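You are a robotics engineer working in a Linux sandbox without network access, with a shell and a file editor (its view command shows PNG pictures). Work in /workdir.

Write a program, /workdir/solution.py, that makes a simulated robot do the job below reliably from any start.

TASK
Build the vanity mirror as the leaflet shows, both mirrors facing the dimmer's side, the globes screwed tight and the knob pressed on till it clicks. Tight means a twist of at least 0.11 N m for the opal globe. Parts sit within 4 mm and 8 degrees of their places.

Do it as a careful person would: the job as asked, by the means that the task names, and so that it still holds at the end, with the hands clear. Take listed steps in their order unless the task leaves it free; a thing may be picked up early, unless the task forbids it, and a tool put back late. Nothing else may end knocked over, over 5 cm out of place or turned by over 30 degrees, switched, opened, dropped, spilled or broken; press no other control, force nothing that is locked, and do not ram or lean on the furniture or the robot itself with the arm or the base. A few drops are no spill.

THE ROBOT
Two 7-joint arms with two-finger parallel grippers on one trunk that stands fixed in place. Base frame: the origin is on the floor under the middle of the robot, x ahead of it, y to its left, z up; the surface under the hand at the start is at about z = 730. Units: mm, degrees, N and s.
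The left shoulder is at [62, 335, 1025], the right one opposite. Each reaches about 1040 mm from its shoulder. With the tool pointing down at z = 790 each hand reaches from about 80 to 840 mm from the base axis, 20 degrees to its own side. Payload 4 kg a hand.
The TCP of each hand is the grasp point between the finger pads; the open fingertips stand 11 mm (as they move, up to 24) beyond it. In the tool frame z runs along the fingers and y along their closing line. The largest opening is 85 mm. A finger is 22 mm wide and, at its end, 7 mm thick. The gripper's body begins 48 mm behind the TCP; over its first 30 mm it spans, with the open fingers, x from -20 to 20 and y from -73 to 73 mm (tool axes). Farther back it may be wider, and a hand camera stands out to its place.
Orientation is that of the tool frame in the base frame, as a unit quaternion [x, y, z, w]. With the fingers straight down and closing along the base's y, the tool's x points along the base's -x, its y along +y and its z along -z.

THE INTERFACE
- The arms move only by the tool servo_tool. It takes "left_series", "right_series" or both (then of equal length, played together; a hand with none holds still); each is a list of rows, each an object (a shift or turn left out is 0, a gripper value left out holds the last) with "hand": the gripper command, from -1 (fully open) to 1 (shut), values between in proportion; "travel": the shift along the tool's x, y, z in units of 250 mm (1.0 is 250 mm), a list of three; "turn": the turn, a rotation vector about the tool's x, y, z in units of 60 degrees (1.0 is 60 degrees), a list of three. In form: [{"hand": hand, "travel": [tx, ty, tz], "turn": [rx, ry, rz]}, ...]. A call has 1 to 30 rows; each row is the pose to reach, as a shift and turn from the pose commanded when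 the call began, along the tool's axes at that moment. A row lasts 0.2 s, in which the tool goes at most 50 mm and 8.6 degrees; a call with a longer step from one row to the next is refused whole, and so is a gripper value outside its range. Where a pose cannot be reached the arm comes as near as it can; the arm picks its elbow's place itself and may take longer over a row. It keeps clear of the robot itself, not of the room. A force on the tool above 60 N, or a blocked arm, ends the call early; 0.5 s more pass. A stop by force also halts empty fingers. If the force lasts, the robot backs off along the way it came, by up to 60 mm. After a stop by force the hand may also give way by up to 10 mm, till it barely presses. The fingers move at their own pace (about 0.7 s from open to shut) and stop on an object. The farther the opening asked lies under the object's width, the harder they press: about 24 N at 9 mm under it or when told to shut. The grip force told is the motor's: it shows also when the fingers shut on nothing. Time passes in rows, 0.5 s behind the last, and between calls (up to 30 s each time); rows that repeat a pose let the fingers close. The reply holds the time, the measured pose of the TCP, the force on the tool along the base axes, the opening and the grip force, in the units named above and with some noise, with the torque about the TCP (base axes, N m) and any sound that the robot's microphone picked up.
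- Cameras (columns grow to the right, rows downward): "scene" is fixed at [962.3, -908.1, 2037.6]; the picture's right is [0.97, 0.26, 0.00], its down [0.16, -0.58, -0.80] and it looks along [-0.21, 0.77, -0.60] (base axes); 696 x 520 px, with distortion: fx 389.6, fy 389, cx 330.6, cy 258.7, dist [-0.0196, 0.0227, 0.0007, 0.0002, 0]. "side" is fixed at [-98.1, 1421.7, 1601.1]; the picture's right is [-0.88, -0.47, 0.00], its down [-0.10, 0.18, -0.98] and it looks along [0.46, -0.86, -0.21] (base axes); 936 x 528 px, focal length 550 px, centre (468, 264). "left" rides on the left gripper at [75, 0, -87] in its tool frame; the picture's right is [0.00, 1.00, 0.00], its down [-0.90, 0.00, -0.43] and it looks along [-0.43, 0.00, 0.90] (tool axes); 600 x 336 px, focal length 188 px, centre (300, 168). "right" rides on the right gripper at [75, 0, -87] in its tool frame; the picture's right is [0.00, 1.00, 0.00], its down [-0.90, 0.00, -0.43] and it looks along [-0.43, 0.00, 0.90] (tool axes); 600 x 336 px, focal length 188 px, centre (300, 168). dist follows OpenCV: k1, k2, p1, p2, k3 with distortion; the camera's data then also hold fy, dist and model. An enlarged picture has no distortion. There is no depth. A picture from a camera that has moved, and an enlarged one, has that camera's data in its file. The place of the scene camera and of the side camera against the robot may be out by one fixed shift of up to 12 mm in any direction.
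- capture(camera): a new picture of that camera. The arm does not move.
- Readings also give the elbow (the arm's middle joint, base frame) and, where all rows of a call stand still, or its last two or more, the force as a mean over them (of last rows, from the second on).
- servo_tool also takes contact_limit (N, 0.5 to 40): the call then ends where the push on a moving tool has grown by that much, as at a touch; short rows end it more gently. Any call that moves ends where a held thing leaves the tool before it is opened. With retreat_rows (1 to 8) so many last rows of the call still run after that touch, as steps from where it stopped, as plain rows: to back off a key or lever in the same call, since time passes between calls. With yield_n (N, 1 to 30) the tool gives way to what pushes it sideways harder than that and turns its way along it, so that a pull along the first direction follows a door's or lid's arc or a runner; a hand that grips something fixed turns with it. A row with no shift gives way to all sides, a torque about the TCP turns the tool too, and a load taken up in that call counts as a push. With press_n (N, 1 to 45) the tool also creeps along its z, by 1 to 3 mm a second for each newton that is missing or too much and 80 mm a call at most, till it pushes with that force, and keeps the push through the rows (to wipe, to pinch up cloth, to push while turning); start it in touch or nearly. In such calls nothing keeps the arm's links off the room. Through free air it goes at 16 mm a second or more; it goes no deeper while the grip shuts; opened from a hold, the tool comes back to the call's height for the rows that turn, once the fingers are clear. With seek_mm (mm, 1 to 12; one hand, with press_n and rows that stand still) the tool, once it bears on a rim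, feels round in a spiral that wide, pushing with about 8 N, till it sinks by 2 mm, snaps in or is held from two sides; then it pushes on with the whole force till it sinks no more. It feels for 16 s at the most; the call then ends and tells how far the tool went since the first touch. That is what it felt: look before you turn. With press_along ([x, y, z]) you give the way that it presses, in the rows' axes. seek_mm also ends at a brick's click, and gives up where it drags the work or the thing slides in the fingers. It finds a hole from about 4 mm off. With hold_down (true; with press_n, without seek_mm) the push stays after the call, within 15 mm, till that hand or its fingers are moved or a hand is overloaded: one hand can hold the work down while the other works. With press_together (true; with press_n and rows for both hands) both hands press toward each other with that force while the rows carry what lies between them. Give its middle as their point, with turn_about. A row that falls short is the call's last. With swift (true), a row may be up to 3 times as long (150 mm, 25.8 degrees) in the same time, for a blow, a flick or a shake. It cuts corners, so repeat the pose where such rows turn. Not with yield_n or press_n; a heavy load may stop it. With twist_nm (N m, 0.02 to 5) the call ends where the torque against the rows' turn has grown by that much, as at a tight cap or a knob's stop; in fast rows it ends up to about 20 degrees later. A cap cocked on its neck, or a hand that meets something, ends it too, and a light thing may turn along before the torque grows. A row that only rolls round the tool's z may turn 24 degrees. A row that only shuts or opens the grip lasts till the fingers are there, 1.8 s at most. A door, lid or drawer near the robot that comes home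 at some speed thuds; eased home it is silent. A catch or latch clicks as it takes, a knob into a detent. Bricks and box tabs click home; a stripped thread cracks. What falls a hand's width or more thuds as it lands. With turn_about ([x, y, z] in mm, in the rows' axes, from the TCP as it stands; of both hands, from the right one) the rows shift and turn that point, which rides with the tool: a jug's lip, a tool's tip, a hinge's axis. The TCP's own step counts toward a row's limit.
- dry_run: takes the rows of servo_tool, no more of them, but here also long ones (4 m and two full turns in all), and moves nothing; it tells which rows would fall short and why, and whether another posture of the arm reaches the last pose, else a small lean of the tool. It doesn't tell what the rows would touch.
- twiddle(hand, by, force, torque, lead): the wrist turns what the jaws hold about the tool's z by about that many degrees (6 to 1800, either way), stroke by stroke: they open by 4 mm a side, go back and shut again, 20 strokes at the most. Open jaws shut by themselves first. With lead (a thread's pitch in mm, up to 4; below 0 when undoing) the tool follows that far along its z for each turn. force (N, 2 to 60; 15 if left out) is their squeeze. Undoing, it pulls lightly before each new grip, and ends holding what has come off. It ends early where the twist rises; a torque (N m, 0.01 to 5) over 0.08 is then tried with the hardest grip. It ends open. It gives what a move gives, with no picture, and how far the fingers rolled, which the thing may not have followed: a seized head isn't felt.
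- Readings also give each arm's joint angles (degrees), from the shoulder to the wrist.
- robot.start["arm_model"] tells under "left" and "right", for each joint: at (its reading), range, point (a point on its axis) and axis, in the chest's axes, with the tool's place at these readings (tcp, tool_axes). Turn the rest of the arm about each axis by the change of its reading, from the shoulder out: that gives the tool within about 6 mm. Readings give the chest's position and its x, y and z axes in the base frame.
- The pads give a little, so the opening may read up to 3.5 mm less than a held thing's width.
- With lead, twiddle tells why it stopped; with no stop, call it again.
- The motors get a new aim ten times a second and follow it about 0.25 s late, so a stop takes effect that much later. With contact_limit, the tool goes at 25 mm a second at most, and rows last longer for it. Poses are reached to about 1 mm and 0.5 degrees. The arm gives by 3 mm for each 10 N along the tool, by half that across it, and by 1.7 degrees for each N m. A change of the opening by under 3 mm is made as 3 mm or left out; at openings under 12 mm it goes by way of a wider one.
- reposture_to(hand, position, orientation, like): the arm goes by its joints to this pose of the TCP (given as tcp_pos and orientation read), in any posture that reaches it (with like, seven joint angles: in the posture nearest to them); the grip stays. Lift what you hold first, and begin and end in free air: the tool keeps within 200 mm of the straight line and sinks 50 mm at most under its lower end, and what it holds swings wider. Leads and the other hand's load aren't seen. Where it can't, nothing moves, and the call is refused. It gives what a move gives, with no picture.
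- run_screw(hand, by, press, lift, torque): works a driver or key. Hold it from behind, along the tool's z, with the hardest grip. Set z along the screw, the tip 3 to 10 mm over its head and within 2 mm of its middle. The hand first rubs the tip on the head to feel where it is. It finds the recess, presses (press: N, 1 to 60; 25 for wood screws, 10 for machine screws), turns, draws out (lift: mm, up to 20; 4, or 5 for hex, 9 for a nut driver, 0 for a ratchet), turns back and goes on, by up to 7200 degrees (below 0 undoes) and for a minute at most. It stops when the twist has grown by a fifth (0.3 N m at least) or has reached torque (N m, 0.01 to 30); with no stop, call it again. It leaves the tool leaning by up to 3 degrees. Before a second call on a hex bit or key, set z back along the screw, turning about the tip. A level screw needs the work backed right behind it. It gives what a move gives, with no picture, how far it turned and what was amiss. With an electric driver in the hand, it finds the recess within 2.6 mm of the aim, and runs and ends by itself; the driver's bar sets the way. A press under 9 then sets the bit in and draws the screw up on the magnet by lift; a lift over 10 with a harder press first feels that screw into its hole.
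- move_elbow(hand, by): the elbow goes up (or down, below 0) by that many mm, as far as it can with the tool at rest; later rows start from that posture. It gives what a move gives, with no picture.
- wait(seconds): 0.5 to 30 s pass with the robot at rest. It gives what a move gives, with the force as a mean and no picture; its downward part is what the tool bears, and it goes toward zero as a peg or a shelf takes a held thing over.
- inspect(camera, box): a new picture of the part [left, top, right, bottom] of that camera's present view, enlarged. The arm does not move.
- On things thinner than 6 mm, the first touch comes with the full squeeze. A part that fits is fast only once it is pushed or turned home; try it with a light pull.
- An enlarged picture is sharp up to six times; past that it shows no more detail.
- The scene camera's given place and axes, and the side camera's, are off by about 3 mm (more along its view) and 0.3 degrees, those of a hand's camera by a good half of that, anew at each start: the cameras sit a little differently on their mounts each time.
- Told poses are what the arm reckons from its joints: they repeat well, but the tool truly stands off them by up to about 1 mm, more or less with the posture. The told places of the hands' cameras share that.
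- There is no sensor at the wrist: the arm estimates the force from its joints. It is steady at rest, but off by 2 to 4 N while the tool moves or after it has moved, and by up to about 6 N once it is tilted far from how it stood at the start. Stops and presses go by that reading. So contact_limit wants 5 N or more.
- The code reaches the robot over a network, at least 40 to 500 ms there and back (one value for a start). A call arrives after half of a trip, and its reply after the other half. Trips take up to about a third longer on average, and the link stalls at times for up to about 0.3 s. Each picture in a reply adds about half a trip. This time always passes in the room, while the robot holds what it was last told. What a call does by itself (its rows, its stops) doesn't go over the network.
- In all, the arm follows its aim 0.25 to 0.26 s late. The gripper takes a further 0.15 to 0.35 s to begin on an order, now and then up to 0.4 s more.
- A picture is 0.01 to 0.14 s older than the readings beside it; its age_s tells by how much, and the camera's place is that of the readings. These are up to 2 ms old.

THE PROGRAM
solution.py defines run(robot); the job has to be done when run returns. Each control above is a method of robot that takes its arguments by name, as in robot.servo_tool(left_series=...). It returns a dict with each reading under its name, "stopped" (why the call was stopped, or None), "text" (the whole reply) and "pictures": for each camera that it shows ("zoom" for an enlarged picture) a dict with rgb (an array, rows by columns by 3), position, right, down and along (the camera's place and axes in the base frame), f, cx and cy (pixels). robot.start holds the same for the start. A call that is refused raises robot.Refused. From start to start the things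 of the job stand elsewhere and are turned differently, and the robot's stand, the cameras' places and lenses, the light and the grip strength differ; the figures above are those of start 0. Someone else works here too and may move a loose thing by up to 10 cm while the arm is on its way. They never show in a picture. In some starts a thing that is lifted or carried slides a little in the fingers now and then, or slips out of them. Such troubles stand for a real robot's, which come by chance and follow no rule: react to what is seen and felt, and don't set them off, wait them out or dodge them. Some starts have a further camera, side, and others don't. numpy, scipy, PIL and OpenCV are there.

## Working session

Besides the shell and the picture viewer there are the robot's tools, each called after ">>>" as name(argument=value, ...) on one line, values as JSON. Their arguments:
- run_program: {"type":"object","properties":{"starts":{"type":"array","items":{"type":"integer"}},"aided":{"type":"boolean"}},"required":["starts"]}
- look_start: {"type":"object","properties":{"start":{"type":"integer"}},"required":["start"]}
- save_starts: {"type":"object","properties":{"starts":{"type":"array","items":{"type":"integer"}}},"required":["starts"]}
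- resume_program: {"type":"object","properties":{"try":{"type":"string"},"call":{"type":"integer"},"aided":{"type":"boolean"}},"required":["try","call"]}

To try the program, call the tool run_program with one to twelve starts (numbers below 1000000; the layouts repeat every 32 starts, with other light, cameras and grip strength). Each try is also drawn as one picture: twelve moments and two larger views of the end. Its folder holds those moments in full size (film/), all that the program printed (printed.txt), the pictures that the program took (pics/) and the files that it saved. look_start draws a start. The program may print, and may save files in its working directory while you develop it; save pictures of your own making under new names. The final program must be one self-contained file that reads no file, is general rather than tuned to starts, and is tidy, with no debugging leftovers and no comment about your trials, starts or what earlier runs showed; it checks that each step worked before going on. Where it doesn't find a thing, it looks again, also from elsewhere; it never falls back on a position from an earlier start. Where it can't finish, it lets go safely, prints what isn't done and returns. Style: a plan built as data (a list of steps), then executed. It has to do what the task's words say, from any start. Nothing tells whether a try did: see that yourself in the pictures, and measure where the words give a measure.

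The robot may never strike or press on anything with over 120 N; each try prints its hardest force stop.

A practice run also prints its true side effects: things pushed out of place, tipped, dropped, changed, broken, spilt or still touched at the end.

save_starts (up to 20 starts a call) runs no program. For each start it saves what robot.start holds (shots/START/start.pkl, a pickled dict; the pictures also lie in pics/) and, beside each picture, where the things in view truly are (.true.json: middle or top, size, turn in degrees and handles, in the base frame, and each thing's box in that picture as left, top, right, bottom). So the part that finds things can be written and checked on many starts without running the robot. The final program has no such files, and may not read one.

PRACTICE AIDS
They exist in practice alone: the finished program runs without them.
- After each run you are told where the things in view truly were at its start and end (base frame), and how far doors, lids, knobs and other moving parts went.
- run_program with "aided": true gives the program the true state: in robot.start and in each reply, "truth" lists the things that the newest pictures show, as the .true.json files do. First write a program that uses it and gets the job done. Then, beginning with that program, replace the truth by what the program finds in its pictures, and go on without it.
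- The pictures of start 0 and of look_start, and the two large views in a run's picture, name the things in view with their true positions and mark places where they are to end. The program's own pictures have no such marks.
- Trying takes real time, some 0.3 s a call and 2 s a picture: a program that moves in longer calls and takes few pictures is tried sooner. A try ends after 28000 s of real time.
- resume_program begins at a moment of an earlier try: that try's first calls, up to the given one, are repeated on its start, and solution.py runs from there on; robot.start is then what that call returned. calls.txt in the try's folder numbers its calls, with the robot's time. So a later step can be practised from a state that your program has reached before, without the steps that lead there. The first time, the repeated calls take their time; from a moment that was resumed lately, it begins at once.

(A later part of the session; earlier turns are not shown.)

```bash
cd /workdir; cat dev/build.sh; ls dev; cat dev/chk.sh; cat runs/044_start50020/printed.txt; sed -n 150,340p runs/044_start50020/calls.txt | cut -c1-150
```

```text
#!/bin/bash
# build.sh [final]
cd /workdir
if [ "$1" = final ]; then cat src/*.py | grep -v '#DEV' > solution.py; else cat src/*.py dev/debug.py "$@" > solution.py; fi
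python -c "import ast;ast.parse(open('solution.py').read())"; wc -l solution.py
audit.py
bench_find.py
build.sh
chk.sh
collect.py
ctx.sh
debug.py
ed.py
endcheck.py
ex1.py
ex2.py
ex3.py
ex4.py
ex5.py
exlib.py
final_034.py
final_v1.py
final_v2.py
glare.py
held_stats.py
lay.py
mk_survey.py
mont.py
off.py
picviews.py
rect.py
replay_held.py
sheet.py
sim.py
src_v1
t_cast.py
t_foot.py
t_foot2.py
t_g60.py
t_leaf.py
t_panel.py
t_prop.py
t_seen.py
truth.py
upto.py
wof.py
x_search.py
x_stroke.py
#!/bin/bash
# chk.sh RUN : per-start summary from the debug logs
cd /workdir; for d in runs/$1_*; do echo "$(basename $d) torque $(grep -c 'twiddle.*torque asked' $d/debug.txt) strokes $(grep -c 'twist_nm' $d/debug.txt) snap $(grep -c -i 'heard: .*\(snap\|click\)' $d/debug.txt) lower $(grep -c ' lower (call' $d/debug.txt) search $(grep -c ' search (call' $d/debug.txt) SHORT $(grep -c SHORT $d/debug.txt) FLIP $(grep -c FLIP $d/debug.txt) leaf $(grep 'fit#.*leaflet' $d/debug.txt | tail -1 | grep -o ' q[0-9.]*') sounds $(grep -o 'heard: [a-z ,]*pos' $d/debug.txt | sed 's/heard: //; s/ pos//' | tr '\n' ';')"; done
slide the mirror panel between the posts: the mirror panel is no longer where it was
The vanity mirror is built.
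150 267.2 s inspect
151 271.9 s servo_tool
152 272.0 s inspect
153 272.2 s inspect
154 272.4 s inspect
155 276.2 s servo_tool
156 278.2 s servo_tool
157 278.3 s inspect
158 278.5 s inspect
159 279.1 s inspect
160 279.3 s inspect
161 282.7 s servo_tool
162 284.4 s servo_tool
163 284.5 s inspect
164 286.4 s servo_tool
165 286.6 s inspect
166 289.1 s servo_tool
167 293.0 s servo_tool
168 296.7 s servo_tool
169 298.9 s move_elbow
170 299.0 s inspect
171 299.2 s inspect
172 299.4 s inspect
173 300.8 s servo_tool
174 302.8 s servo_tool
175 302.9 s inspect
176 305.5 s servo_tool
177 305.6 s inspect
178 308.2 s servo_tool
179 310.6 s servo_tool
180 310.9 s inspect
181 311.9 s servo_tool
182 314.3 s servo_tool
183 314.5 s inspect
184 316.2 s servo_tool
185 318.1 s servo_tool
186 321.4 s servo_tool
187 321.6 s inspect
188 321.8 s inspect
189 321.9 s inspect
190 325.6 s servo_tool
191 327.0 s servo_tool
192 327.1 s inspect
193 327.3 s inspect
194 327.5 s inspect
195 331.2 s servo_tool
196 332.7 s servo_tool
197 332.8 s inspect
198 333.0 s inspect
199 333.2 s inspect
200 337.5 s servo_tool
201 337.6 s inspect
202 337.8 s inspect
203 338.1 s inspect
204 342.1 s servo_tool
205 342.2 s inspect
206 342.4 s inspect
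207 342.6 s inspect
208 346.1 s servo_tool
209 347.0 s servo_tool
210 347.1 s inspect
211 347.3 s inspect
212 347.5 s inspect
213 350.9 s servo_tool
214 352.4 s servo_tool
215 352.5 s inspect
216 352.7 s inspect
217 352.9 s inspect
218 357.2 s servo_tool
219 357.4 s inspect
220 357.6 s inspect
221 357.8 s inspect
222 361.5 s servo_tool
223 361.6 s inspect
224 361.9 s inspect
225 362.1 s inspect
226 365.7 s servo_tool
227 366.6 s servo_tool
228 366.7 s inspect
229 366.9 s inspect
230 367.1 s inspect
231 370.8 s servo_tool
232 372.5 s servo_tool
233 373.8 s servo_tool
234 373.9 s inspect
235 374.1 s inspect
236 374.3 s inspect
237 377.7 s servo_tool
238 378.5 s servo_tool
239 378.7 s inspect
240 378.9 s inspect
241 379.1 s inspect
242 382.7 s servo_tool
243 384.2 s servo_tool
244 384.3 s inspect
245 384.5 s inspect
246 384.7 s inspect
247 389.0 s servo_tool
248 389.1 s inspect
249 389.3 s inspect
250 389.5 s inspect
251 393.7 s servo_tool
252 393.8 s inspect
253 394.0 s inspect
254 394.2 s inspect
255 397.8 s servo_tool
256 398.7 s servo_tool
257 398.8 s inspect
258 399.0 s inspect
259 399.2 s inspect
260 402.3 s servo_tool
261 403.8 s servo_tool
262 403.9 s inspect
263 404.1 s inspect
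264 404.3 s inspect
265 408.7 s servo_tool
266 408.9 s inspect
267 409.1 s inspect
268 409.2 s inspect
269 413.1 s servo_tool
270 413.3 s inspect
271 413.4 s inspect
272 413.6 s inspect
273 417.2 s servo_tool
274 418.1 s servo_tool
275 418.2 s inspect
276 418.4 s inspect
277 418.6 s inspect
278 421.8 s servo_tool
279 423.2 s servo_tool
280 423.4 s inspect
281 423.6 s inspect
282 423.8 s inspect
283 428.2 s servo_tool
284 428.4 s inspect
285 428.6 s inspect
286 428.8 s inspect
287 432.5 s servo_tool
288 432.6 s inspect
289 432.8 s inspect
290 433.0 s inspect
291 436.3 s servo_tool
292 437.1 s servo_tool
293 437.2 s inspect
294 437.4 s inspect
295 437.6 s inspect
296 440.6 s servo_tool
297 442.1 s servo_tool
298 442.2 s inspect
299 442.4 s inspect
300 442.6 s inspect
301 446.4 s servo_tool
302 446.6 s inspect
303 446.8 s inspect
304 447.0 s inspect
305 450.4 s servo_tool
306 450.5 s inspect
307 450.7 s inspect
308 450.9 s inspect
309 454.1 s servo_tool
310 454.9 s servo_tool
311 455.1 s inspect
312 455.2 s inspect
313 455.4 s inspect
314 458.7 s servo_tool
315 460.4 s servo_tool
316 461.6 s servo_tool
317 461.8 s inspect
318 462.0 s inspect
319 462.2 s inspect
320 465.3 s servo_tool
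321 466.1 s servo_tool
322 466.3 s inspect
323 466.5 s inspect
324 466.6 s inspect
325 469.8 s servo_tool
326 471.2 s servo_tool
327 471.4 s inspect
328 471.6 s inspect
329 471.8 s inspect
330 480.5 s servo_tool
331 485.3 s servo_tool
332 485.4 s inspect
333 485.6 s inspect
334 485.8 s inspect
335 489.1 s servo_tool
336 490.9 s servo_tool
337 491.1 s inspect
338 491.2 s inspect
339 494.4 s servo_tool
340 496.1 s servo_tool
```

```bash
cd /workdir; dev/build.sh; cat dev/debug.py | head -120; cat src/j_watch.py
```

```text
2222 solution.py


# ================= DEV ONLY =================
import pickle as _pk, time as _tm, traceback as _tb, os as _os
_LOG=open('debug.txt','w'); _JL=open('joints.txt','w'); _VIEWS=[]; _FITS=[]; _J=[None]; _TRUTH=[None]
def _p(*a):
    t=_J[0].link.readings.get('time_s',0) if _J[0] else 0
    print(f'{t:.0f}',*a,file=_LOG,flush=True)
def _v(v,n=1): return ','.join(f'{x:.{n}f}' for x in v)
def _ps(T): return f'{_v(T[:3,3])} y{heading(T[:3,0]):.1f} t{angle(T[:3,2],Z):.1f}'
def _fs(f): return f's{f.seen:.0f} e{f.edges:.2f} m{f.marks:.2f} q{f.quality:.2f}'
_NAMES={'vanity mirror base':BASE,'grooved post':POST,'mirror panel':PANEL,'light bar':BAR,'round magnifier':MAGNIFIER,'opal globe':GLOBE,'dimmer knob':KNOB,
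 'oak magnifier rest':MAGNIFIER_REST,'oak globe rest':GLOBE_REST,'oak post rest':POST_REST,'oak mirror rest':PANEL_REST,'vanity mirror leaflet':LEAFLET,'purple work mat':MAT}
def _terr(th):
    if not _TRUTH[0]: return ''
    c=[t for t in _TRUTH[0] if _NAMES.get(t['name']) is th.shape]
    if not c: return ''
    t=min(c,key=lambda t:norm(th.centre-t['centre']))
    return f"T {_v(th.centre-t['centre'])} y{t['yaw']:.0f} t{t['tilt']}"
_call0=Link.call
def _call(self,control,**a):
    r0=self.readings; r=_call0(self,control,**a); self.n=getattr(self,'n',0)+1
    if 'left_tcp_pos' in r and _J[0]:
        for arm in _J[0].arms:
            k=arm.side+'_joint angles'; e=arm.side+'_elbow'; m=arm.posture(arm.pose)
            if r[k]!=r0[k] and max(abs(np.array(r[k])-r0[k]))>.5: _JL.write(f"{self.n} {control} {arm.side} {r[k]} model {m[0]:.0f} {m[1]:.0f} {m[2]:.0f} eoff {norm(r[e]-m[3]):.0f} {_ps(arm.pose)}\n"); _JL.flush()
            if r[k][5]*r0[k][5]<0: _p('  FLIP',self.n,control,arm.side,r0[k],r[k])
    if r.get('truth'): _TRUTH[0]=r['truth'] if isinstance(r['truth'],list) else r['truth']['things']
    o={k:v for k,v in a.items() if not k.endswith(('series','along'))}
    if control!='inspect' and (r.get('stopped') or r.get('heard') or control in('twiddle','reposture_to') or 'press_n' in a):
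        side='left' if 'left_series' in a or a.get('hand')=='left' else 'right'
        _p(f'  call {self.n}',control,o,'stop:',str(r.get('stopped'))[:75],'heard:',r.get('heard'),'pos',r.get(side+'_tcp_pos'),'F',r.get(side+'_contact_force'),'w',r.get(side+'_gripper_width'),
           {k:v for k,v in r.items() if not k.startswith(('left','right','chest','stopped')) and k not in('text','pictures','truth','stopped','heard','time_s')})
    return r
Link.call=_call
_view0=View.__init__
def _view(self,picture,source,robot):
    _view0(self,picture,source,robot); self.k=len(_VIEWS)
    _VIEWS.append(dict(side=source.name,told=self.told,robot=robot,rgb=self.rgb,f=self.f,middle=self.middle,truth=_TRUTH[0],n=source.link.n))
View.__init__=_view
_fit0=fit; _DEPTH=[0]
def _state(things): return [(t.shape.name,t.pose.copy(),id(t)) for t in things]
def fit(views,freedoms,others=(),reach=6.0,calibrate=False):
    before=[_state(f.things) for f in freedoms]
    r=_fit0(views,freedoms,others,reach,calibrate)
    _FITS.append(dict(views=[v.k for v in views],before=before,after=[_state(f.things) for f in freedoms],others=_state(others),reach=reach,
        free=[(f.spreads,f.axes,f.pivot) for f in freedoms],mounts={c.name:c.error for c in [a.camera for a in _J[0].arms]}))
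    if not _DEPTH[0]:
        for f,x,b in zip(freedoms,r,before):
            t=f.things[0]; d=apart(b[0][1],t.pose)
            _p(f'    fit#{len(_FITS)-1} v{views[0].k if views else 0}+{len(views)}',t.shape.name,_fs(x),_ps(t.pose),f'mv {d[0]:.1f}/{d[1]:.1f}',_terr(t))
    return r
_best0=best_fit
def best_fit(views,thing,poses,freedom,others,reach,doubt=0.0):
    _DEPTH[0]+=1; p0=poses[0]
    try: r=_best0(views,thing,poses,freedom,others,reach,doubt)
    finally: _DEPTH[0]-=1
    d=apart(p0,thing.pose)
    _p(f'    best#{len(_FITS)-len(poses)}+{len(poses)} v{views[0].k if views else 0}+{len(views)}',thing.shape.name,_fs(r),_ps(thing.pose),f'mv {d[0]:.1f}/{d[1]:.1f}',_terr(thing))
    return r
_find0=Chart.find
def _find(self,world,shapes,*a,**k):
    _DEPTH[0]+=1
    try: r=_find0(self,world,shapes,*a,**k)
    finally: _DEPTH[0]-=1
    _p('    find',[s.name for s in shapes],[(t.shape.name,_ps(t.pose),round(t.rating,2),_terr(t)) for t in r]); return r
Chart.find=_find
_plan0=Planner.plan
def _plan(self,place):
    t0=_tm.process_time(); r=_plan0(self,place)
    _p('  plan',self.part.shape.name,np.round(self.part.centre),f'cost {r.cost:.1f} cpu {_tm.process_time()-t0:.1f}',*([r.arm.side,'direct' if r.place is place else 'STOP '+_ps(r.place.pose),
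       'lean',round(angle(r.tool[:3,2],-Z)),'tilt',round(angle(r.grasp[:3,2],-Z))] if r.arm else []))
    return r
Planner.plan=_plan
def _wrap(cls,name):
    f0=getattr(cls,name)
    def f(self,*a,**k):
        _J[0]=self
        _p(f'{name} (call {getattr(self.link,"n",0)})',*[x.shape.name if isinstance(x,Thing) else x.name if isinstance(x,Shape) else x.side if isinstance(x,Arm) else '' for x in a])
        try: return f0(self,*a,**k)
        except (Trouble,Fatal) as e: _p(f'!! {name}:',type(e).__name__,e); raise
    setattr(cls,name,f)
for _n in ('take_stock','calibrate','examine','search','locate_base','pick_up','sight','lower','let_go','put_down','check_seat','build_in','screw_tight','press_home','recover','set_aside','look_over','front_view','close_views'):
    if hasattr(Job,_n): _wrap(Job,_n)
_run0=run
def run(robot):
    import builtins
    t0=_tm.time(); tr=robot.start.get('truth'); _TRUTH[0]=tr if isinstance(tr,list) or tr is None else tr['things']
    if 'left' not in robot.start.get('pictures',{}): robot.start['pictures']={k:robot.capture(camera=k)['pictures'][k] for k in('left','right')}
    try: _run0(robot)
    except Exception: _tb.print_exc(file=_LOG); print(_tb.format_exc()[-600:])
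    _LOG.flush()
    for v in _VIEWS: v['rgb']=cv2.imencode('.png',v['rgb'])[1]
    _pk.dump((_VIEWS,_FITS),open('data.pkl','wb'))
    print(f'real {_tm.time()-t0:.0f} cpu {_tm.process_time():.0f} views {len(_VIEWS)} rss {__import__("resource").getrusage(0).ru_maxrss//1024}')
_send0=Arm.send
def _send(self,poses,**o):
    j0=self.reading('joint angles'); r=_send0(self,poses,**o); d=apart(poses[-1],self.pose)
    if not r['stopped'] and 'press_n' not in o and (d[0]>5 or d[1]>3):
        _p(f'  SHORT {self.side} call {self.link.n} {d[0]:.0f}/{d[1]:.0f} goal {_ps(poses[-1])} j0 {j0} j {self.reading("joint angles")} model',[np.round(x,0) for x in self.posture(poses[-1])[:4]],'elbow',self.reading('elbow'),r['text'][:300].replace('\n',' '))
    return r
Arm.send=_send


# ---------------------------------------------------------------- keeping track of the things

GOOD_FIT, FAIR_FIT, POOR_FIT = 0.55, 0.4, 0.3


def outline(*things):
    return np.vstack([carried(thing.pose, thing.shape.corners) for thing in things])


def offset_from(part, pose):
    """How far the farthest corner of the part is from where it would be at the pose."""
    return norm(outline(part) - carried(pose, part.shape.corners), axis=1).max()


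def turned(thing, turns):
    """The thing's pose turned about the middle of its main piece by each of the rotation vectors."""
    pivot = carried(thing.pose, thing.shape.solids[0].centre)
    return [motion(np.array([0, 0, 0, *turn]), np.eye(3), pivot) @ thing.pose for turn in turns]


def settled(thing, world):
    """The poses near the present one in which the thing rests squarely, in its rest or on the floor."""
    poses, lies = [], ALL_LIES[thing.shape]
    for lie in [lie for lie in lies if world.has_under(lie.rest, thing.centre)] or [lie for lie in lies if not lie.rest]:
        turns = [pose[:3, :3] @ rotation(lie.turn).T for pose in lookalikes(thing.shape, levelled(thing))]
        turn = max(turns, key=lambda matrix: round(matrix[2, 2], 3))
        if angle(turn[:, 2], Z) < 25:
            pose = lie.pose(0, 0, world.floor(thing.centre), heading(turn[:, 0]))
            poses.append(shifted(pose, (thing.centre - carried(pose, thing.shape.centre)) * (1, 1, 0)))
    return poses


def rolled(pose, tilts=(0, 70, 105, 140)):
    """A globe's poses with its ball at the same place and its foot pointing all round, at each of the tilts."""
    return [frame(pose[:3, 3], rotation(Z * yaw) @ rotation(Y * tilt))
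            for tilt in tilts for yaw in np.linspace(0, 360, int(1 + 12 * np.sin(np.radians(tilt))), endpoint=False)]


def propped(thing, world):
    """The poses in which a thing that rests squarely would lie if something held one of its sides up."""
    along = max(thing.pose[:3, :3].T * np.ptp(thing.shape.box, axis=0)[:, None] * (1, 1, 0), key=norm)
    poses = turned(thing, [tilt * unit(axis) for axis in (along, np.cross(Z, along)) for tilt in (7, -7, 16, -16, 28, -28)])
    return [shifted(pose, Z * (world.floor(thing.centre) - 3 - carried(pose, thing.shape.skin)[:, 2].min())) for pose in poses]


def sunk(shape, pose):
    return carried(pose, shape.skin)[:, 2].min() < TABLE_Z - 4 - 0.15 * shape.radius


def measure(views, thing, world):
    """Fits a thing as resting squarely, unless it fits clearly better askew or at another height."""
    shape, squarely = thing.shape, settled(thing, world)

    def freely(poses):
        return best_fit(views, thing, poses, lambda: standing([thing], 8, 5, 6, 12), world.things, 8)

    if shape is GLOBE:
        freely([thing.pose])
        freely([pose for pose in [thing.pose] + rolled(thing.pose) if not sunk(shape, pose)] or [thing.pose])
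    turns = [0 * Z, 15 * Z, -15 * Z]
    turns += [tilt * levelled(thing)[:3, 1] for tilt in (-20, 20, 40) if shape in (GLOBE, KNOB)]
    freely(turned(thing, turns))
    askew = freely(lookalikes(shape, thing.pose))
    askew_pose = thing.pose
    squarely += settled(thing, world)
    if squarely:
        square = best_fit(views, thing, lookalikes(shape, *squarely), lambda: standing([thing], 6, 0.4, 0.1, 8), world.things, 6)
        square_pose = thing.pose
        if shape not in (BASE, GLOBE) and POOR_FIT < max(square.quality, askew.quality) < 0.7:
            freely([askew_pose] + propped(thing, world))
            askew, askew_pose = freely(lookalikes(shape, thing.pose)), thing.pose
        if square.merit > askew.merit - 0.06 or shape is BASE:
            thing.pose = square_pose
            return square
    thing.pose = askew_pose
    return Fit() if sunk(shape, askew_pose) else askew


def measure_held(views, arm, world, hosts):
    """Fits the part in the fingers together with its hosts; returns the fit of each.

    The part is taken to sit about as it was gripped, unless it has clearly slid along the pads or turned between them.
    A slide along the camera's line of sight hardly shows, so it needs stronger evidence. A globe's foot is looked for
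    all round if it is not seen where it should be.
    """
    part, play, axes = arm.load, np.array(HANDLING[arm.load.shape].play), arm.pose[:3, :3]
    gripped = arm.pose @ arm.as_gripped
    point = min(HANDLING[part.shape].points, key=lambda point: norm(carried(arm.as_gripped, point)))
    pivot, ways, tips = carried(gripped, point), np.eye(3)[play[3:] > 1], np.outer((0, 20, -20, 35, -35), Y)

    def freedom():
        return Freedom([part], play, axes, carried(part.pose, point))

    def varied(pose, slides=((0, 0),), turns=(0 * Y,)):
        return [motion(np.array([x, 0, z, *turn]), axes, carried(pose, point)) @ pose for x, z in slides for turn in turns]

    def best_of(poses, reach=5.0, doubt=0.0):
        return best_fit(views, part, poses, freedom, world.things, reach, doubt)

    still, pose = best_of([gripped], 3.5), part.pose
    best_of([gripped] + varied(gripped, lathe([(6, 0), (12, 0)], count=8)[:, :2]))
    moved = best_of(varied(part.pose, turns=[*tips, *9 * ways, *-9 * ways]))
    if moved.quality < GOOD_FIT:
        moved = best_of([part.pose] + varied(gripped, np.outer((8, 0, -8, -16), axes[2, ::2]), [*tips, 9 * Y, -9 * Y]))
    if part.shape is GLOBE and moved.marks < 0.6:
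        moved = best_of([part.pose] + rolled(pose, range(0, 141, 35)), doubt=0.15)
    slide, sight_line = carried(part.pose, point) - carried(pose, point), unit(pivot - (arm.pose @ Camera.ON_TOOL)[:3, 3])
    hidden = abs(slide @ sight_line) > 1.5 * norm(np.cross(slide, sight_line)) + 1
    has_moved = moved.merit > still.merit + (0.25 if hidden else 0.12)
    pose, quality = (part.pose, moved.quality) if has_moved else (pose, still.quality)
    if quality < (FAIR_FIT if hosts else POOR_FIT):
        raise Trouble(f"the {part.shape.name} is not seen well in the fingers")
    change = np.array([carried(pose, point) - pivot, rotation_vector((pose @ inv(gripped))[:3, :3])]) @ axes
    if has_moved or norm(change[0]) > 3.5:
        gripped = motion(change.ravel() * (play > 1), axes, pivot) @ gripped
    part.pose, arm.as_gripped = gripped, inv(arm.pose) @ gripped
    fits = fit(views, [freedom()] + ([standing(hosts, 3, 0.7, 0.1, 1.5)] if hosts else []), world.things, 3.5)
    arm.in_hand = inv(arm.pose) @ part.pose
    return fits


class Watch(Crew):
    """Finds the things, and finds them again when they are no longer where they were."""

    def __init__(self, robot):
        super().__init__(robot)
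        self.surveys, self.survey_views, self.troubles = 0, [], 0

    def survey(self):
        """Pictures of the mat and the table round it; each survey takes them from other places than the last."""
        world = self.world
        elevations = ((83, 70, 60), (65, 75, 55))[self.surveys % 2]
        azimuths = ((0,), (30, 330, 150, 210), (60, 300, 120, 240))[self.surveys % 3]
        self.surveys, self.survey_views = self.surveys + 1, []
        world.mat = world.mat or Chart([self.look(rectangle(300, 300, MAT_Z, 490, y), 430, elevations, azimuths)
                                        for y in (360, 30, -300)]).mat()
        spots = world.mat.centre + block((0,), (-420, -210, 0, 210, 420), (0,))[:, None] + block((-140, 10, 160), (0,), (18,))
        self.survey_views = [self.look(spot + rectangle(155, 250, 0), 430, elevations, azimuths) for spot in np.vstack(spots)]
        return Chart(self.survey_views)

    def take_stock(self):
        world, chart = self.world, self.survey()
        world.mat = chart.mat()
        on_mat = carried(world.mat.pose, rectangle(140, 420, 0))[:, :2]
        chart.find(world, (LEAFLET,), AHEAD)
        for thing in chart.find(world, (BASE, BAR, PANEL)):
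            if thing.shape is PANEL:
                world.things.append(Thing(PANEL_REST, level(*thing.pose[:2, 3], MAT_Z, heading(thing.pose[:3, 1]))))
        chart.find(world, (POST_REST, GLOBE_REST, MAGNIFIER_REST), (on_mat.min(axis=0), on_mat.max(axis=0)))
        chart.find(world, (POST, GLOBE, MAGNIFIER, KNOB))
        absent = [shape.name for shape in STOCK if world.missing(shape)]
        if absent and self.surveys < 2 or world.missing(BASE) or world.missing(LEAFLET):
            raise Trouble("not found: " + ", ".join(absent))
        world.base = world.all(BASE)[0]

    def calibrate(self):
        """Finds how the cameras sit on the hands, from views of the base from all sides."""
        world, base, views = self.world, self.world.base, []
        for arm, (azimuth, elevation) in itertools.product(self.arms, ((0, 80), (90, 55), (180, 80), (270, 55))):
            for _, pose in itertools.islice(viewpoints(world, [arm], outline(base), 280, (elevation, 68, 45),
                                                       (azimuth, azimuth - 30, azimuth + 30), base), 1):
                with suppress(Trouble):
                    self.go(arm, pose)
                    views.append(self.picture(arm, outline(base)))
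        world.set_base(base.pose)
        if best_fit(views, base, lookalikes(BASE, base.pose), lambda: standing([base], 8, 2, LEVEL), world.things, 7).quality < FAIR_FIT:
            self.search(base)
            raise Trouble("the base was not where it had been")
        world.set_base(base.pose)
        rests = world.all(GLOBE_REST) + world.all(MAGNIFIER_REST) + world.all(POST_REST)
        fit(views + self.survey_views, [standing([base], 8, 0.5, LEVEL)] + [standing([rest], 8, 4, LEVEL) for rest in rests],
            world.things, 5, calibrate=True)
        for thing in [world.mat] + [thing for thing in world.things if thing not in (base, *rests)]:
            result = fit(self.survey_views, [standing([thing], 4, 3, 3 if thing.shape in HANDLING else LEVEL, 5)], world.things, 4)[0]
            if thing.shape in HANDLING and result.quality < 0.5:
                self.locate(thing)
        self.survey_views = []

    def close_views(self, thing):
        """Pictures of a thing from above and from its broad side; after troubles, from other sides than before."""
        distance, dice = 170 + 0.7 * thing.shape.radius, np.random.default_rng(self.troubles)

        def look(elevations, azimuths):
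            chosen = dice.permutation(azimuths)[:len(azimuths) // (3 if self.troubles > 1 else 1)]
            return self.look(outline(thing), distance, elevations, chosen, thing)

        views = [look((80, 65, 55), range(0, 360, 30))]
        if thing.shape is GLOBE and thing.seat is None:
            best_fit(views, thing, [thing.pose] + rolled(thing.pose), lambda: standing([thing], 8, 3, 2, 12), self.world.things, 8)
        return views + [look((50, 60, 40), heading(levelled(thing)[:3, 1]) + np.array([0, 30, 150, 180, 210, 330]))]

    def examine(self, thing):
        """Measures a thing from close by; tells whether it is there."""
        return measure(self.close_views(thing), thing, self.world).quality > GOOD_FIT

    def search(self, thing):
        """Looks for a thing that has left its place: close by from two sides, then all over the table."""
        world, before, near = self.world, thing.pose, rectangle(150, 150, MAT_Z + 15, *thing.centre[:2])
        others = world.without(*world.assembly() if thing is world.base else [thing])
        for attempt in range(4):
            chart = self.survey() if attempt > 1 else Chart([self.look(near, 430, (83, 70, 60), (azimuth, azimuth + 180))
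                                                             for azimuth in (45 * attempt, 45 * attempt + 90)])
            for found in chart.likeliest(others, thing.shape, (MAT_Z, world.base.pose[2, 3]))[:3]:
                thing.pose = found.pose
                if self.sees_base(chart.views) if thing is world.base else self.examine(thing) and not others.takes_up(thing):
                    return
                thing.pose = before
                world.set_base(world.base.pose)
        raise Fatal(f"the {thing.shape.name} was not found")

    def locate(self, thing, *elsewhere):
        """Finds a thing where it is thought to be, at one of the other poses or by a search."""
        for pose in (before := thing.pose, *elsewhere):
            thing.pose = pose
            if self.examine(thing):
                return
        thing.pose = before
        self.search(thing)

    def sees_base(self, views):
        """Measures the base with all that is built in; tells whether it is about where it was."""
        world = self.world
        world.set_base(world.base.pose)
        before = world.base.pose
        if fit(views, [standing(world.assembly(), 3, 0.5, 0.1, 2)], world.things, 5)[0].quality > FAIR_FIT:
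            return True
        world.set_base(before)
        return False

    def locate_base(self):
        points = outline(*self.world.assembly())
        if not (self.sees_base(self.both_pictures(points))
                or self.sees_base([self.look(points, 330, (65, 55, 75), subject=self.world.base)])):
            self.search(self.world.base)

    def front_view(self, part, turns=(0, 25, -25, 50, -50, 180, 205, 155)):
        """A picture of a part and the base from the dimmer's side or, failing that, from behind."""
        base = self.world.base
        return self.look(outline(part, base), 320, (50, 40, 60), [heading(base.pose[:3, 1]) + turn for turn in turns], part)
```

>>> run_program(starts=[50020], aided=true)

```text
start 50020: the program ran to its end; ended at 1485 s after 735 calls; force stops 0; side effects: none; picture: runs/045_start50020/film.png
truly, at the start (base frame, mm): vanity mirror base middle [343.0, -33.0, 756.0], turned -120.0 degrees; grooved post middle [313.0, 234.0, 822.0], turned -92.0 degrees; grooved post middle [310.0, 164.0, 822.0], turned 178.0 degrees; mirror panel middle [468.0, 243.0, 804.0], turned -92.0 degrees; light bar middle [518.0, -218.0, 752.0], turned 87.0 degrees; round magnifier middle [290.0, -466.0, 777.0], turned -166.0 degrees; opal globe middle [276.0, -279.0, 750.0], turned 161.0 degrees; opal globe middle [344.0, -223.0, 750.0], turned -113.0 degrees; opal globe middle [483.0, -420.0, 750.0], turned -177.0 degrees; opal globe middle [608.0, -283.0, 744.0], turned -45.0 degrees; dimmer knob middle [224.0, -199.0, 745.0], turned 60.0 degrees; purple work mat middle [388.0, -34.0, 733.0], turned -92.0 degrees; oak globe rest middle [403.0, -325.0, 745.0], turned -92.0 degrees; oak post rest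 middle [311.0, 199.0, 748.0], turned -92.0 degrees; oak mirror rest middle [468.0, 243.0, 747.0], turned -92.0 degrees; oak magnifier rest middle [292.0, -351.0, 747.0], turned -92.0 degrees
truly, at the end (base frame, mm): vanity mirror base middle [343.0, -33.0, 756.0], turned -120.0 degrees; grooved post middle [311.0, -130.0, 825.0], turned 60.0 degrees; grooved post middle [412.0, 43.0, 825.0], turned -120.0 degrees; mirror panel middle [362.0, -44.0, 829.0], turned -120.0 degrees; light bar middle [362.0, -44.0, 910.0], turned -120.0 degrees; round magnifier middle [344.0, 30.0, 791.0], turned -120.0 degrees; opal globe middle [344.0, -74.0, 941.0], turned -61.0 degrees; opal globe middle [309.0, -135.0, 941.0], turned 83.0 degrees; opal globe middle [379.0, -14.0, 941.0], turned -50.0 degrees; opal globe middle [414.0, 47.0, 941.0], turned -87.0 degrees; dimmer knob middle [289.0, -65.0, 775.0], turned -124.0 degrees; oak magnifier rest middle [292.0, -351.0, 747.0], turned -92.0 degrees
The vanity mirror is built.
real 1079 cpu 266 views 337 rss 435
```

```bash
cd /workdir; d=runs/045_start50020; dev/chk.sh 045; grep -n 'build_in\|!!' $d/debug.txt | head -30; awk '/build_in.*mirror panel/{f=1} /build_in.*light bar/{f=0} f' $d/debug.txt | cut -c1-210 | head -120
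```

```text
045_start50020 torque 4 strokes 0 snap 1 lower 20 search 0 SHORT 1 FLIP 0 leaf  q0.91 sounds snap;
128:154 build_in (call 78) post  
174:215 build_in (call 120) post  
217:264 build_in (call 159) mirror panel  
470:489 build_in (call 353) light bar  
507:540 build_in (call 390) globe  
559:723 build_in (call 443) globe  
610:895 build_in (call 496) globe  
660:1087 build_in (call 555) globe  
708:1260 build_in (call 608) magnifier  
752:1332 build_in (call 657) knob  
264 build_in (call 159) mirror panel  
264 locate_base (call 159)
264     fit#565 v66+2 base s4040 e0.82 m0.84 q0.70 344.1,-34.6,766.2 y-120.4 t0.1 mv 0.3/0.2 T 1.2,-1.6,0.7 y-120 t0
264 examine (call 161) mirror panel
264 close_views (call 161) mirror panel
272     best#566+3 v68+2 mirror panel s1326 e0.91 m0.88 q0.85 470.3,242.4,740.3 y-92.2 t0.2 mv 1.5/0.1 T 2.2,-0.5,-0.2 y-92 t0
272     best#569+2 v68+2 mirror panel s1326 e0.91 m0.88 q0.85 470.3,242.4,740.3 y-92.2 t0.2 mv 0.0/0.0 T 2.2,-0.5,-0.2 y-92 t0
272     best#571+4 v68+2 mirror panel s1325 e0.93 m0.87 q0.87 470.2,242.5,740.8 y-92.2 t0.1 mv 1.5/0.1 T 2.1,-0.5,0.3 y-92 t0
272   plan mirror panel [470. 243. 804.] cost 0.0 cpu 0.0 left direct lean 0 tilt 0
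272 pick_up (call 166) mirror panel 
283     fit#575 v70+1 mirror panel s366 e0.96 m0.50 q0.95 469.8,242.3,740.8 y-92.2 t0.1 mv 0.4/0.0 T 1.7,-0.6,0.3 y-92 t0
286     fit#576 v71+1 mirror panel s214 e0.89 m0.50 q0.87 469.5,242.5,740.8 y-92.2 t0.1 mv 0.3/0.1 T 1.4,-0.5,0.3 y-92 t0
290 put_down (call 176) left 
295 sight (call 178) left 
295     best#577+1 v72+3 mirror panel s995 e0.87 m0.50 q0.80 361.9,-45.6,928.9 y-120.8 t0.4 mv 0.7/0.1 T 0.3,-0.8,0.4 y-121 t0
295     best#578+17 v72+3 mirror panel s1003 e0.87 m0.50 q0.81 362.1,-45.3,926.3 y-120.8 t0.4 mv 2.6/0.1 T 0.4,-0.5,-2.2 y-121 t0
295     best#595+7 v72+3 mirror panel s998 e0.88 m0.50 q0.81 362.1,-45.4,927.9 y-120.8 t0.4 mv 1.5/0.0 T 0.5,-0.6,-0.6 y-121 t0
295     fit#602 v72+3 mirror panel s1000 e0.86 m0.50 q0.79 363.4,-43.3,928.4 y-120.8 t0.3 mv 3.5/0.1 T 1.7,1.6,-0.1 y-121 t0
295     fit#602 v72+3 base s3666 e0.80 m0.87 q0.71 344.2,-34.7,766.9 y-120.4 t0.0 mv 0.9/0.0 T 1.2,-1.7,1.4 y-120 t0
300 sight (call 183) left 
300     best#603+1 v75+3 mirror panel s1012 e0.88 m0.50 q0.84 360.1,-48.4,902.8 y-120.8 t0.3 mv 0.6/0.2 T 0.5,-0.6,-0.7 y-121 t0
300     best#604+17 v75+3 mirror panel s1012 e0.88 m0.50 q0.84 360.1,-48.4,902.8 y-120.8 t0.3 mv 0.6/0.2 T 0.5,-0.6,-0.7 y-121 t0
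300     best#621+7 v75+3 mirror panel s1014 e0.89 m0.50 q0.85 360.1,-48.4,902.9 y-120.8 t0.4 mv 0.2/0.1 T 0.5,-0.6,-0.6 y-121 t0
300     fit#628 v75+3 mirror panel s1014 e0.86 m0.50 q0.81 361.5,-46.3,902.5 y-120.8 t0.3 mv 2.9/0.2 T 1.8,1.5,-1.0 y-121 t0
300     fit#628 v75+3 base s3665 e0.80 m0.85 q0.69 344.2,-34.7,767.0 y-120.5 t0.1 mv 1.0/0.1 T 1.2,-1.7,1.5 y-120 t0
300 lower (call 186) left  
305   call 188 servo_tool {'contact_limit': 6.0} stop: stopped in row 4 (left hand): the force on the tool changed by as much as w heard: None pos [363.6, -45.2, 1015.4] F [-2.6, 0.6, 1.9] w 6.0 {}
306 sight (call 189) left 
306     best#629+1 v78+3 mirror panel s988 e0.89 m0.50 q0.84 361.3,-48.8,907.1 y-120.8 t0.2 mv 0.6/0.2 T 1.2,0.0,-0.4 y-121 t0
306     best#630+17 v78+3 mirror panel s1030 e0.89 m0.50 q0.85 361.7,-48.1,904.9 y-120.8 t0.2 mv 2.5/0.2 T 1.6,0.7,-2.6 y-121 t0
306     best#647+7 v78+3 mirror panel s999 e0.89 m0.50 q0.84 361.4,-48.5,906.1 y-120.8 t0.2 mv 1.3/0.1 T 1.3,0.3,-1.4 y-121 t0
306     fit#654 v78+3 mirror panel s1025 e0.87 m0.50 q0.82 362.5,-47.0,906.7 y-120.8 t0.2 mv 2.7/0.1 T 2.3,1.9,-0.8 y-121 t0
306     fit#654 v78+3 base s3664 e0.81 m0.85 q0.70 344.3,-34.6,767.0 y-120.4 t0.0 mv 1.0/0.1 T 1.3,-1.6,1.5 y-120 t0
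311 sight (call 194) left 
311     best#655+1 v81+3 mirror panel s1015 e0.89 m0.50 q0.84 362.6,-46.9,902.9 y-120.3 t0.2 mv 0.5/0.3 T 0.5,-0.1,-0.6 y-120 t0
311     best#656+17 v81+3 mirror panel s1015 e0.89 m0.50 q0.84 362.6,-46.9,902.9 y-120.3 t0.2 mv 0.5/0.3 T 0.5,-0.1,-0.6 y-120 t0
311     best#673+7 v81+3 mirror panel s1015 e0.89 m0.50 q0.85 362.5,-46.8,903.0 y-120.3 t0.2 mv 0.2/0.1 T 0.4,-0.1,-0.5 y-120 t0
311     fit#680 v81+3 mirror panel s1024 e0.87 m0.50 q0.82 364.0,-44.8,902.5 y-120.3 t0.2 mv 2.8/0.2 T 1.8,2.1,-1.0 y-120 t0
311     fit#680 v81+3 base s3665 e0.79 m0.83 q0.69 344.4,-34.7,767.0 y-120.4 t0.0 mv 1.0/0.0 T 1.4,-1.7,1.5 y-120 t0
311 lower (call 197) left  
316 sight (call 199) left 
316     best#681+1 v84+3 mirror panel s967 e0.88 m0.50 q0.83 361.3,-49.0,893.1 y-120.3 t0.4 mv 0.5/0.2 T 0.4,-0.5,-0.4 y-120 t1
316     best#682+17 v84+3 mirror panel s964 e0.89 m0.50 q0.83 361.7,-48.3,890.9 y-120.3 t0.5 mv 2.6/0.2 T 0.8,0.2,-2.6 y-120 t1
316     best#699+7 v84+3 mirror panel s969 e0.89 m0.50 q0.83 361.3,-48.7,892.1 y-120.3 t0.4 mv 1.3/0.1 T 0.5,-0.3,-1.4 y-120 t1
316     fit#706 v84+3 mirror panel s975 e0.84 m0.50 q0.78 362.7,-46.8,892.7 y-120.3 t0.5 mv 3.1/0.2 T 1.7,1.7,-0.8 y-120 t1
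316     fit#706 v84+3 base s3655 e0.81 m0.83 q0.70 344.2,-34.9,767.1 y-120.5 t0.1 mv 1.1/0.1 T 1.3,-1.9,1.6 y-120 t0
321   call 203 servo_tool {'contact_limit': 6.0} stop: stopped in row 6 (left hand): the force on the tool changed by as much as w heard: None pos [365.3, -42.0, 1007.6] F [-0.9, 3.7, 2.0] w 6.0 {}
321 sight (call 203) left 
321     best#707+1 v87+3 mirror panel s948 e0.92 m0.50 q0.89 359.1,-53.6,886.1 y-120.3 t4.8 mv 8.1/4.7 T 0.6,-0.9,-0.6 y-120 t5
321     best#708+17 v87+3 mirror panel s960 e0.92 m0.50 q0.89 359.5,-53.0,885.6 y-120.3 t4.9 mv 7.3/4.8 T 1.0,-0.3,-1.1 y-120 t5
321     best#725+7 v87+3 mirror panel s949 e0.92 m0.50 q0.89 359.2,-53.4,886.0 y-120.3 t4.8 mv 0.6/0.1 T 0.7,-0.7,-0.7 y-120 t5
321     fit#732 v87+3 mirror panel s964 e0.87 m0.50 q0.84 360.6,-51.4,885.8 y-120.3 t4.8 mv 5.3/4.7 T 2.1,1.4,-0.9 y-120 t5
321     fit#732 v87+3 base s3580 e0.77 m0.80 q0.67 344.1,-34.9,767.1 y-120.5 t0.0 mv 1.1/0.1 T 1.2,-1.9,1.6 y-120 t0
325 sight (call 207) left 
325     best#733+1 v90+3 mirror panel s968 e0.92 m0.50 q0.88 358.3,-55.6,907.3 y-120.3 t4.6 mv 7.7/4.7 T 0.7,-1.1,-0.4 y-120 t5
325     best#734+17 v90+3 mirror panel s968 e0.92 m0.50 q0.88 358.3,-55.6,907.3 y-120.3 t4.6 mv 7.7/4.7 T 0.7,-1.1,-0.4 y-120 t5
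325     best#751+7 v90+3 mirror panel s968 e0.92 m0.50 q0.88 358.3,-55.5,907.4 y-120.3 t4.6 mv 0.2/0.1 T 0.8,-1.0,-0.3 y-120 t5
325     fit#758 v90+3 mirror panel s981 e0.88 m0.50 q0.83 359.7,-53.5,906.9 y-120.3 t4.6 mv 5.2/4.7 T 2.0,1.0,-0.8 y-120 t5
325     fit#758 v90+3 base s3629 e0.82 m0.83 q0.71 344.5,-34.8,767.0 y-120.4 t0.0 mv 1.0/0.1 T 1.5,-1.9,1.5 y-120 t0
329 sight (call 212) left 
329     best#759+1 v93+3 mirror panel s1004 e0.86 m0.50 q0.82 361.6,-48.0,903.2 y-120.6 t0.3 mv 8.3/4.8 T 0.8,-1.3,-0.3 y-121 t0
329     best#760+17 v93+3 mirror panel s978 e0.89 m0.50 q0.85 361.3,-48.2,905.7 y-120.7 t0.5 mv 9.1/4.7 T 0.5,-1.7,2.2 y-121 t0
329     best#777+7 v93+3 mirror panel s990 e0.91 m0.50 q0.87 361.5,-47.9,904.4 y-120.7 t0.5 mv 1.3/0.1 T 0.8,-1.4,0.9 y-121 t0
329     fit#784 v93+3 mirror panel s1011 e0.75 m0.50 q0.70 363.2,-45.0,901.9 y-120.7 t0.9 mv 5.0/4.2 T 2.1,1.1,-1.6 y-121 t0
329     fit#784 v93+3 base s3551 e0.78 m0.83 q0.67 344.2,-35.0,767.1 y-120.4 t0.0 mv 1.2/0.0 T 1.2,-2.0,1.6 y-120 t0
329 lower (call 215) left  
334 sight (call 217) left 
334     best#785+1 v96+3 mirror panel s972 e0.73 m0.50 q0.68 362.8,-47.0,891.3 y-120.3 t0.5 mv 5.9/3.7 T 0.8,0.4,-1.2 y-120 t1
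334     best#786+17 v96+3 mirror panel s968 e0.90 m0.50 q0.86 362.1,-48.8,894.1 y-120.4 t0.7 mv 8.0/4.8 T 0.6,-0.2,1.6 y-120 t1
334     best#803+7 v96+3 mirror panel s970 e0.92 m0.50 q0.88 361.9,-49.1,893.4 y-120.4 t0.8 mv 0.8/0.1 T 0.5,-0.5,0.9 y-120 t1
334     fit#810 v96+3 mirror panel s984 e0.87 m0.50 q0.82 363.3,-46.9,892.4 y-120.4 t0.8 mv 2.8/0.1 T 1.8,1.8,-0.1 y-120 t1
334     fit#810 v96+3 base s3553 e0.82 m0.84 q0.71 344.2,-34.9,767.2 y-120.5 t0.1 mv 1.2/0.1 T 1.2,-1.8,1.7 y-120 t0
338   call 221 servo_tool {'contact_limit': 6.0} stop: stopped in row 5 (left hand): the force on the tool changed by as much as w heard: None pos [364.5, -45.3, 1011.1] F [-0.2, -2.1, 0.1] w 6.0 {}
338 sight (call 221) left 
338     best#811+1 v99+3 mirror panel s978 e0.92 m0.50 q0.89 359.7,-53.2,889.9 y-120.4 t3.4 mv 4.3/2.4 T 0.8,-1.0,0.3 y-120 t3
338     best#812+17 v99+3 mirror panel s977 e0.92 m0.50 q0.89 359.7,-53.2,889.9 y-120.4 t3.4 mv 4.3/2.4 T 0.8,-1.0,0.3 y-120 t3
338     best#829+7 v99+3 mirror panel s977 e0.92 m0.50 q0.89 359.7,-53.1,889.8 y-120.4 t3.5 mv 0.1/0.1 T 0.8,-0.9,0.2 y-120 t3
338     fit#836 v99+3 mirror panel s985 e0.89 m0.50 q0.85 361.3,-50.8,889.4 y-120.4 t3.4 mv 1.6/2.4 T 2.3,1.4,-0.3 y-120 t3
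338     fit#836 v99+3 base s3550 e0.78 m0.82 q0.68 344.0,-35.1,767.3 y-120.6 t0.1 mv 1.3/0.1 T 1.0,-2.1,1.8 y-120 t0
342 sight (call 225) left 
342     best#837+1 v102+3 mirror panel s970 e0.91 m0.50 q0.86 359.6,-52.6,908.7 y-120.4 t3.0 mv 4.2/2.4 T 0.6,-0.9,0.1 y-120 t3
342     best#838+17 v102+3 mirror panel s990 e0.91 m0.50 q0.86 359.9,-52.1,906.0 y-120.4 t3.0 mv 4.6/2.5 T 0.9,-0.3,-2.6 y-120 t3
342     best#855+7 v102+3 mirror panel s987 e0.91 m0.50 q0.86 359.8,-52.1,907.2 y-120.4 t3.0 mv 1.3/0.1 T 0.8,-0.5,-1.4 y-120 t3
342     fit#862 v102+3 mirror panel s982 e0.89 m0.50 q0.84 360.8,-50.9,908.0 y-120.4 t3.0 mv 2.3/2.5 T 1.6,0.8,-0.6 y-120 t3
342     fit#862 v102+3 base s3579 e0.81 m0.84 q0.71 344.0,-35.1,767.0 y-120.4 t0.0 mv 1.0/0.2 T 1.0,-2.1,1.5 y-120 t0
347 sight (call 230) left 
347     best#863+1 v105+3 mirror panel s1006 e0.90 m0.50 q0.85 361.7,-48.1,903.1 y-120.4 t0.1 mv 4.2/2.4 T 0.7,-1.0,-0.4 y-120 t0
347     best#864+17 v105+3 mirror panel s1016 e0.91 m0.50 q0.86 362.1,-47.4,900.4 y-120.4 t0.2 mv 4.5/2.5 T 1.1,-0.3,-3.1 y-120 t0
347     best#881+7 v105+3 mirror panel s1013 e0.91 m0.50 q0.86 361.9,-47.6,901.8 y-120.4 t0.1 mv 1.4/0.1 T 1.0,-0.5,-1.7 y-120 t0
347     fit#888 v105+3 mirror panel s1013 e0.89 m0.50 q0.83 362.8,-46.4,902.8 y-120.4 t0.2 mv 2.3/2.5 T 1.8,0.7,-0.7 y-120 t0
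347     fit#888 v105+3 base s3588 e0.80 m0.80 q0.70 344.1,-34.9,766.9 y-120.4 t0.0 mv 1.0/0.0 T 1.1,-1.9,1.4 y-120 t0
347 lower (call 233) left  
352 sight (call 235) left 
352     best#889+1 v108+3 mirror panel s984 e0.92 m0.50 q0.88 360.7,-48.9,892.8 y-120.4 t0.8 mv 4.2/2.5 T 1.1,-1.1,0.3 y-120 t1
352     best#890+17 v108+3 mirror panel s984 e0.92 m0.50 q0.88 360.7,-48.9,892.8 y-120.4 t0.8 mv 4.2/2.5 T 1.1,-1.1,0.3 y-120 t1
352     best#907+7 v108+3 mirror panel s975 e0.92 m0.50 q0.89 360.7,-48.8,892.7 y-120.4 t0.8 mv 0.1/0.1 T 1.2,-1.1,0.2 y-120 t1
352     fit#914 v108+3 mirror panel s984 e0.91 m0.50 q0.87 361.9,-46.9,892.2 y-120.4 t0.8 mv 2.0/2.5 T 2.3,0.9,-0.3 y-120 t1
352     fit#914 v108+3 base s3418 e0.79 m0.84 q0.69 344.1,-35.0,766.9 y-120.5 t0.1 mv 0.9/0.1 T 1.1,-2.0,1.4 y-120 t0
356   call 239 servo_tool {'contact_limit': 6.0} stop: stopped in row 5 (left hand): the force on the tool changed by as much as w heard: None pos [363.6, -44.5, 1006.8] F [-0.6, 0.7, 0.2] w 6.0 {}
356 sight (call 239) left 
356     best#915+1 v111+3 mirror panel s970 e0.81 m0.50 q0.77 359.0,-51.4,885.2 y-120.4 t3.8 mv 10.5/6.1 T 0.4,0.0,-1.4 y-120 t5
356     best#916+17 v111+3 mirror panel s962 e0.93 m0.50 q0.89 358.4,-53.2,886.4 y-120.4 t4.8 mv 12.3/7.1 T 0.2,-0.7,-0.4 y-120 t5
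356     best#933+7 v111+3 mirror panel s968 e0.93 m0.50 q0.89 358.5,-53.0,886.4 y-120.4 t4.9 mv 0.2/0.1 T 0.4,-0.5,-0.3 y-120 t5
356     fit#940 v111+3 mirror panel s968 e0.91 m0.50 q0.87 359.7,-51.0,886.1 y-120.4 t4.8 mv 2.4/0.1 T 1.6,1.5,-0.6 y-120 t5
356     fit#940 v111+3 base s3358 e0.79 m0.83 q0.68 343.9,-34.7,767.1 y-120.6 t0.1 mv 1.2/0.2 T 1.0,-1.7,1.6 y-120 t0
360 sight (call 243) left 
360     best#941+1 v114+3 mirror panel s1019 e0.92 m0.50 q0.88 358.3,-54.6,907.5 y-120.4 t4.7 mv 0.4/0.1 T 0.8,-1.0,-0.2 y-120 t5
360     best#942+17 v114+3 mirror panel s1038 e0.93 m0.50 q0.89 358.7,-53.9,904.8 y-120.4 t4.7 mv 3.1/0.1 T 1.2,-0.3,-3.0 y-120 t5
360     best#959+7 v114+3 mirror panel s1027 e0.93 m0.50 q0.89 358.4,-54.2,906.1 y-120.4 t4.7 mv 1.3/0.0 T 1.0,-0.6,-1.7 y-120 t5
360     fit#966 v114+3 mirror panel s1025 e0.91 m0.50 q0.86 359.3,-53.0,907.2 y-120.4 t4.7 mv 2.0/0.1 T 1.8,0.6,-0.6 y-120 t5
360     fit#966 v114+3 base s3496 e0.81 m0.83 q0.70 344.3,-35.0,767.2 y-120.4 t0.0 mv 1.3/0.2 T 1.3,-2.0,1.7 y-120 t0
365 sight (call 248) left 
365     best#967+1 v117+3 mirror panel s1024 e0.91 m0.50 q0.87 361.8,-48.0,903.5 y-120.4 t0.1 mv 0.3/0.2 T 0.8,-0.2,-0.0 y-120 t0
365     best#968+17 v117+3 mirror panel s1024 e0.91 m0.50 q0.87 361.8,-48.0,903.5 y-120.4 t0.1 mv 0.3/0.2 T 0.8,-0.1,-0.0 y-120 t0
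365     best#985+7 v117+3 mirror panel s1024 e0.91 m0.50 q0.87 361.7,-48.0,903.5 y-120.4 t0.2 mv 0.1/0.1 T 0.8,-0.2,-0.0 y-120 t0
365     fit#992 v117+3 mirror panel s1028 e0.90 m0.50 q0.86 362.7,-46.5,903.4 y-120.4 t0.1 mv 1.6/0.2 T 1.7,1.3,-0.1 y-120 t0
365     fit#992 v117+3 base s3338 e0.81 m0.86 q0.69 344.0,-35.1,766.9 y-120.4 t0.0 mv 0.9/0.0 T 1.0,-2.1,1.4 y-120 t0
365 lower (call 251) left  
370 sight (call 253) left 
370     best#993+1 v120+3 mirror panel s996 e0.91 m0.50 q0.87 361.2,-49.5,892.5 y-120.4 t0.8 mv 0.3/0.2 T 0.5,-0.7,-0.0 y-120 t1
```

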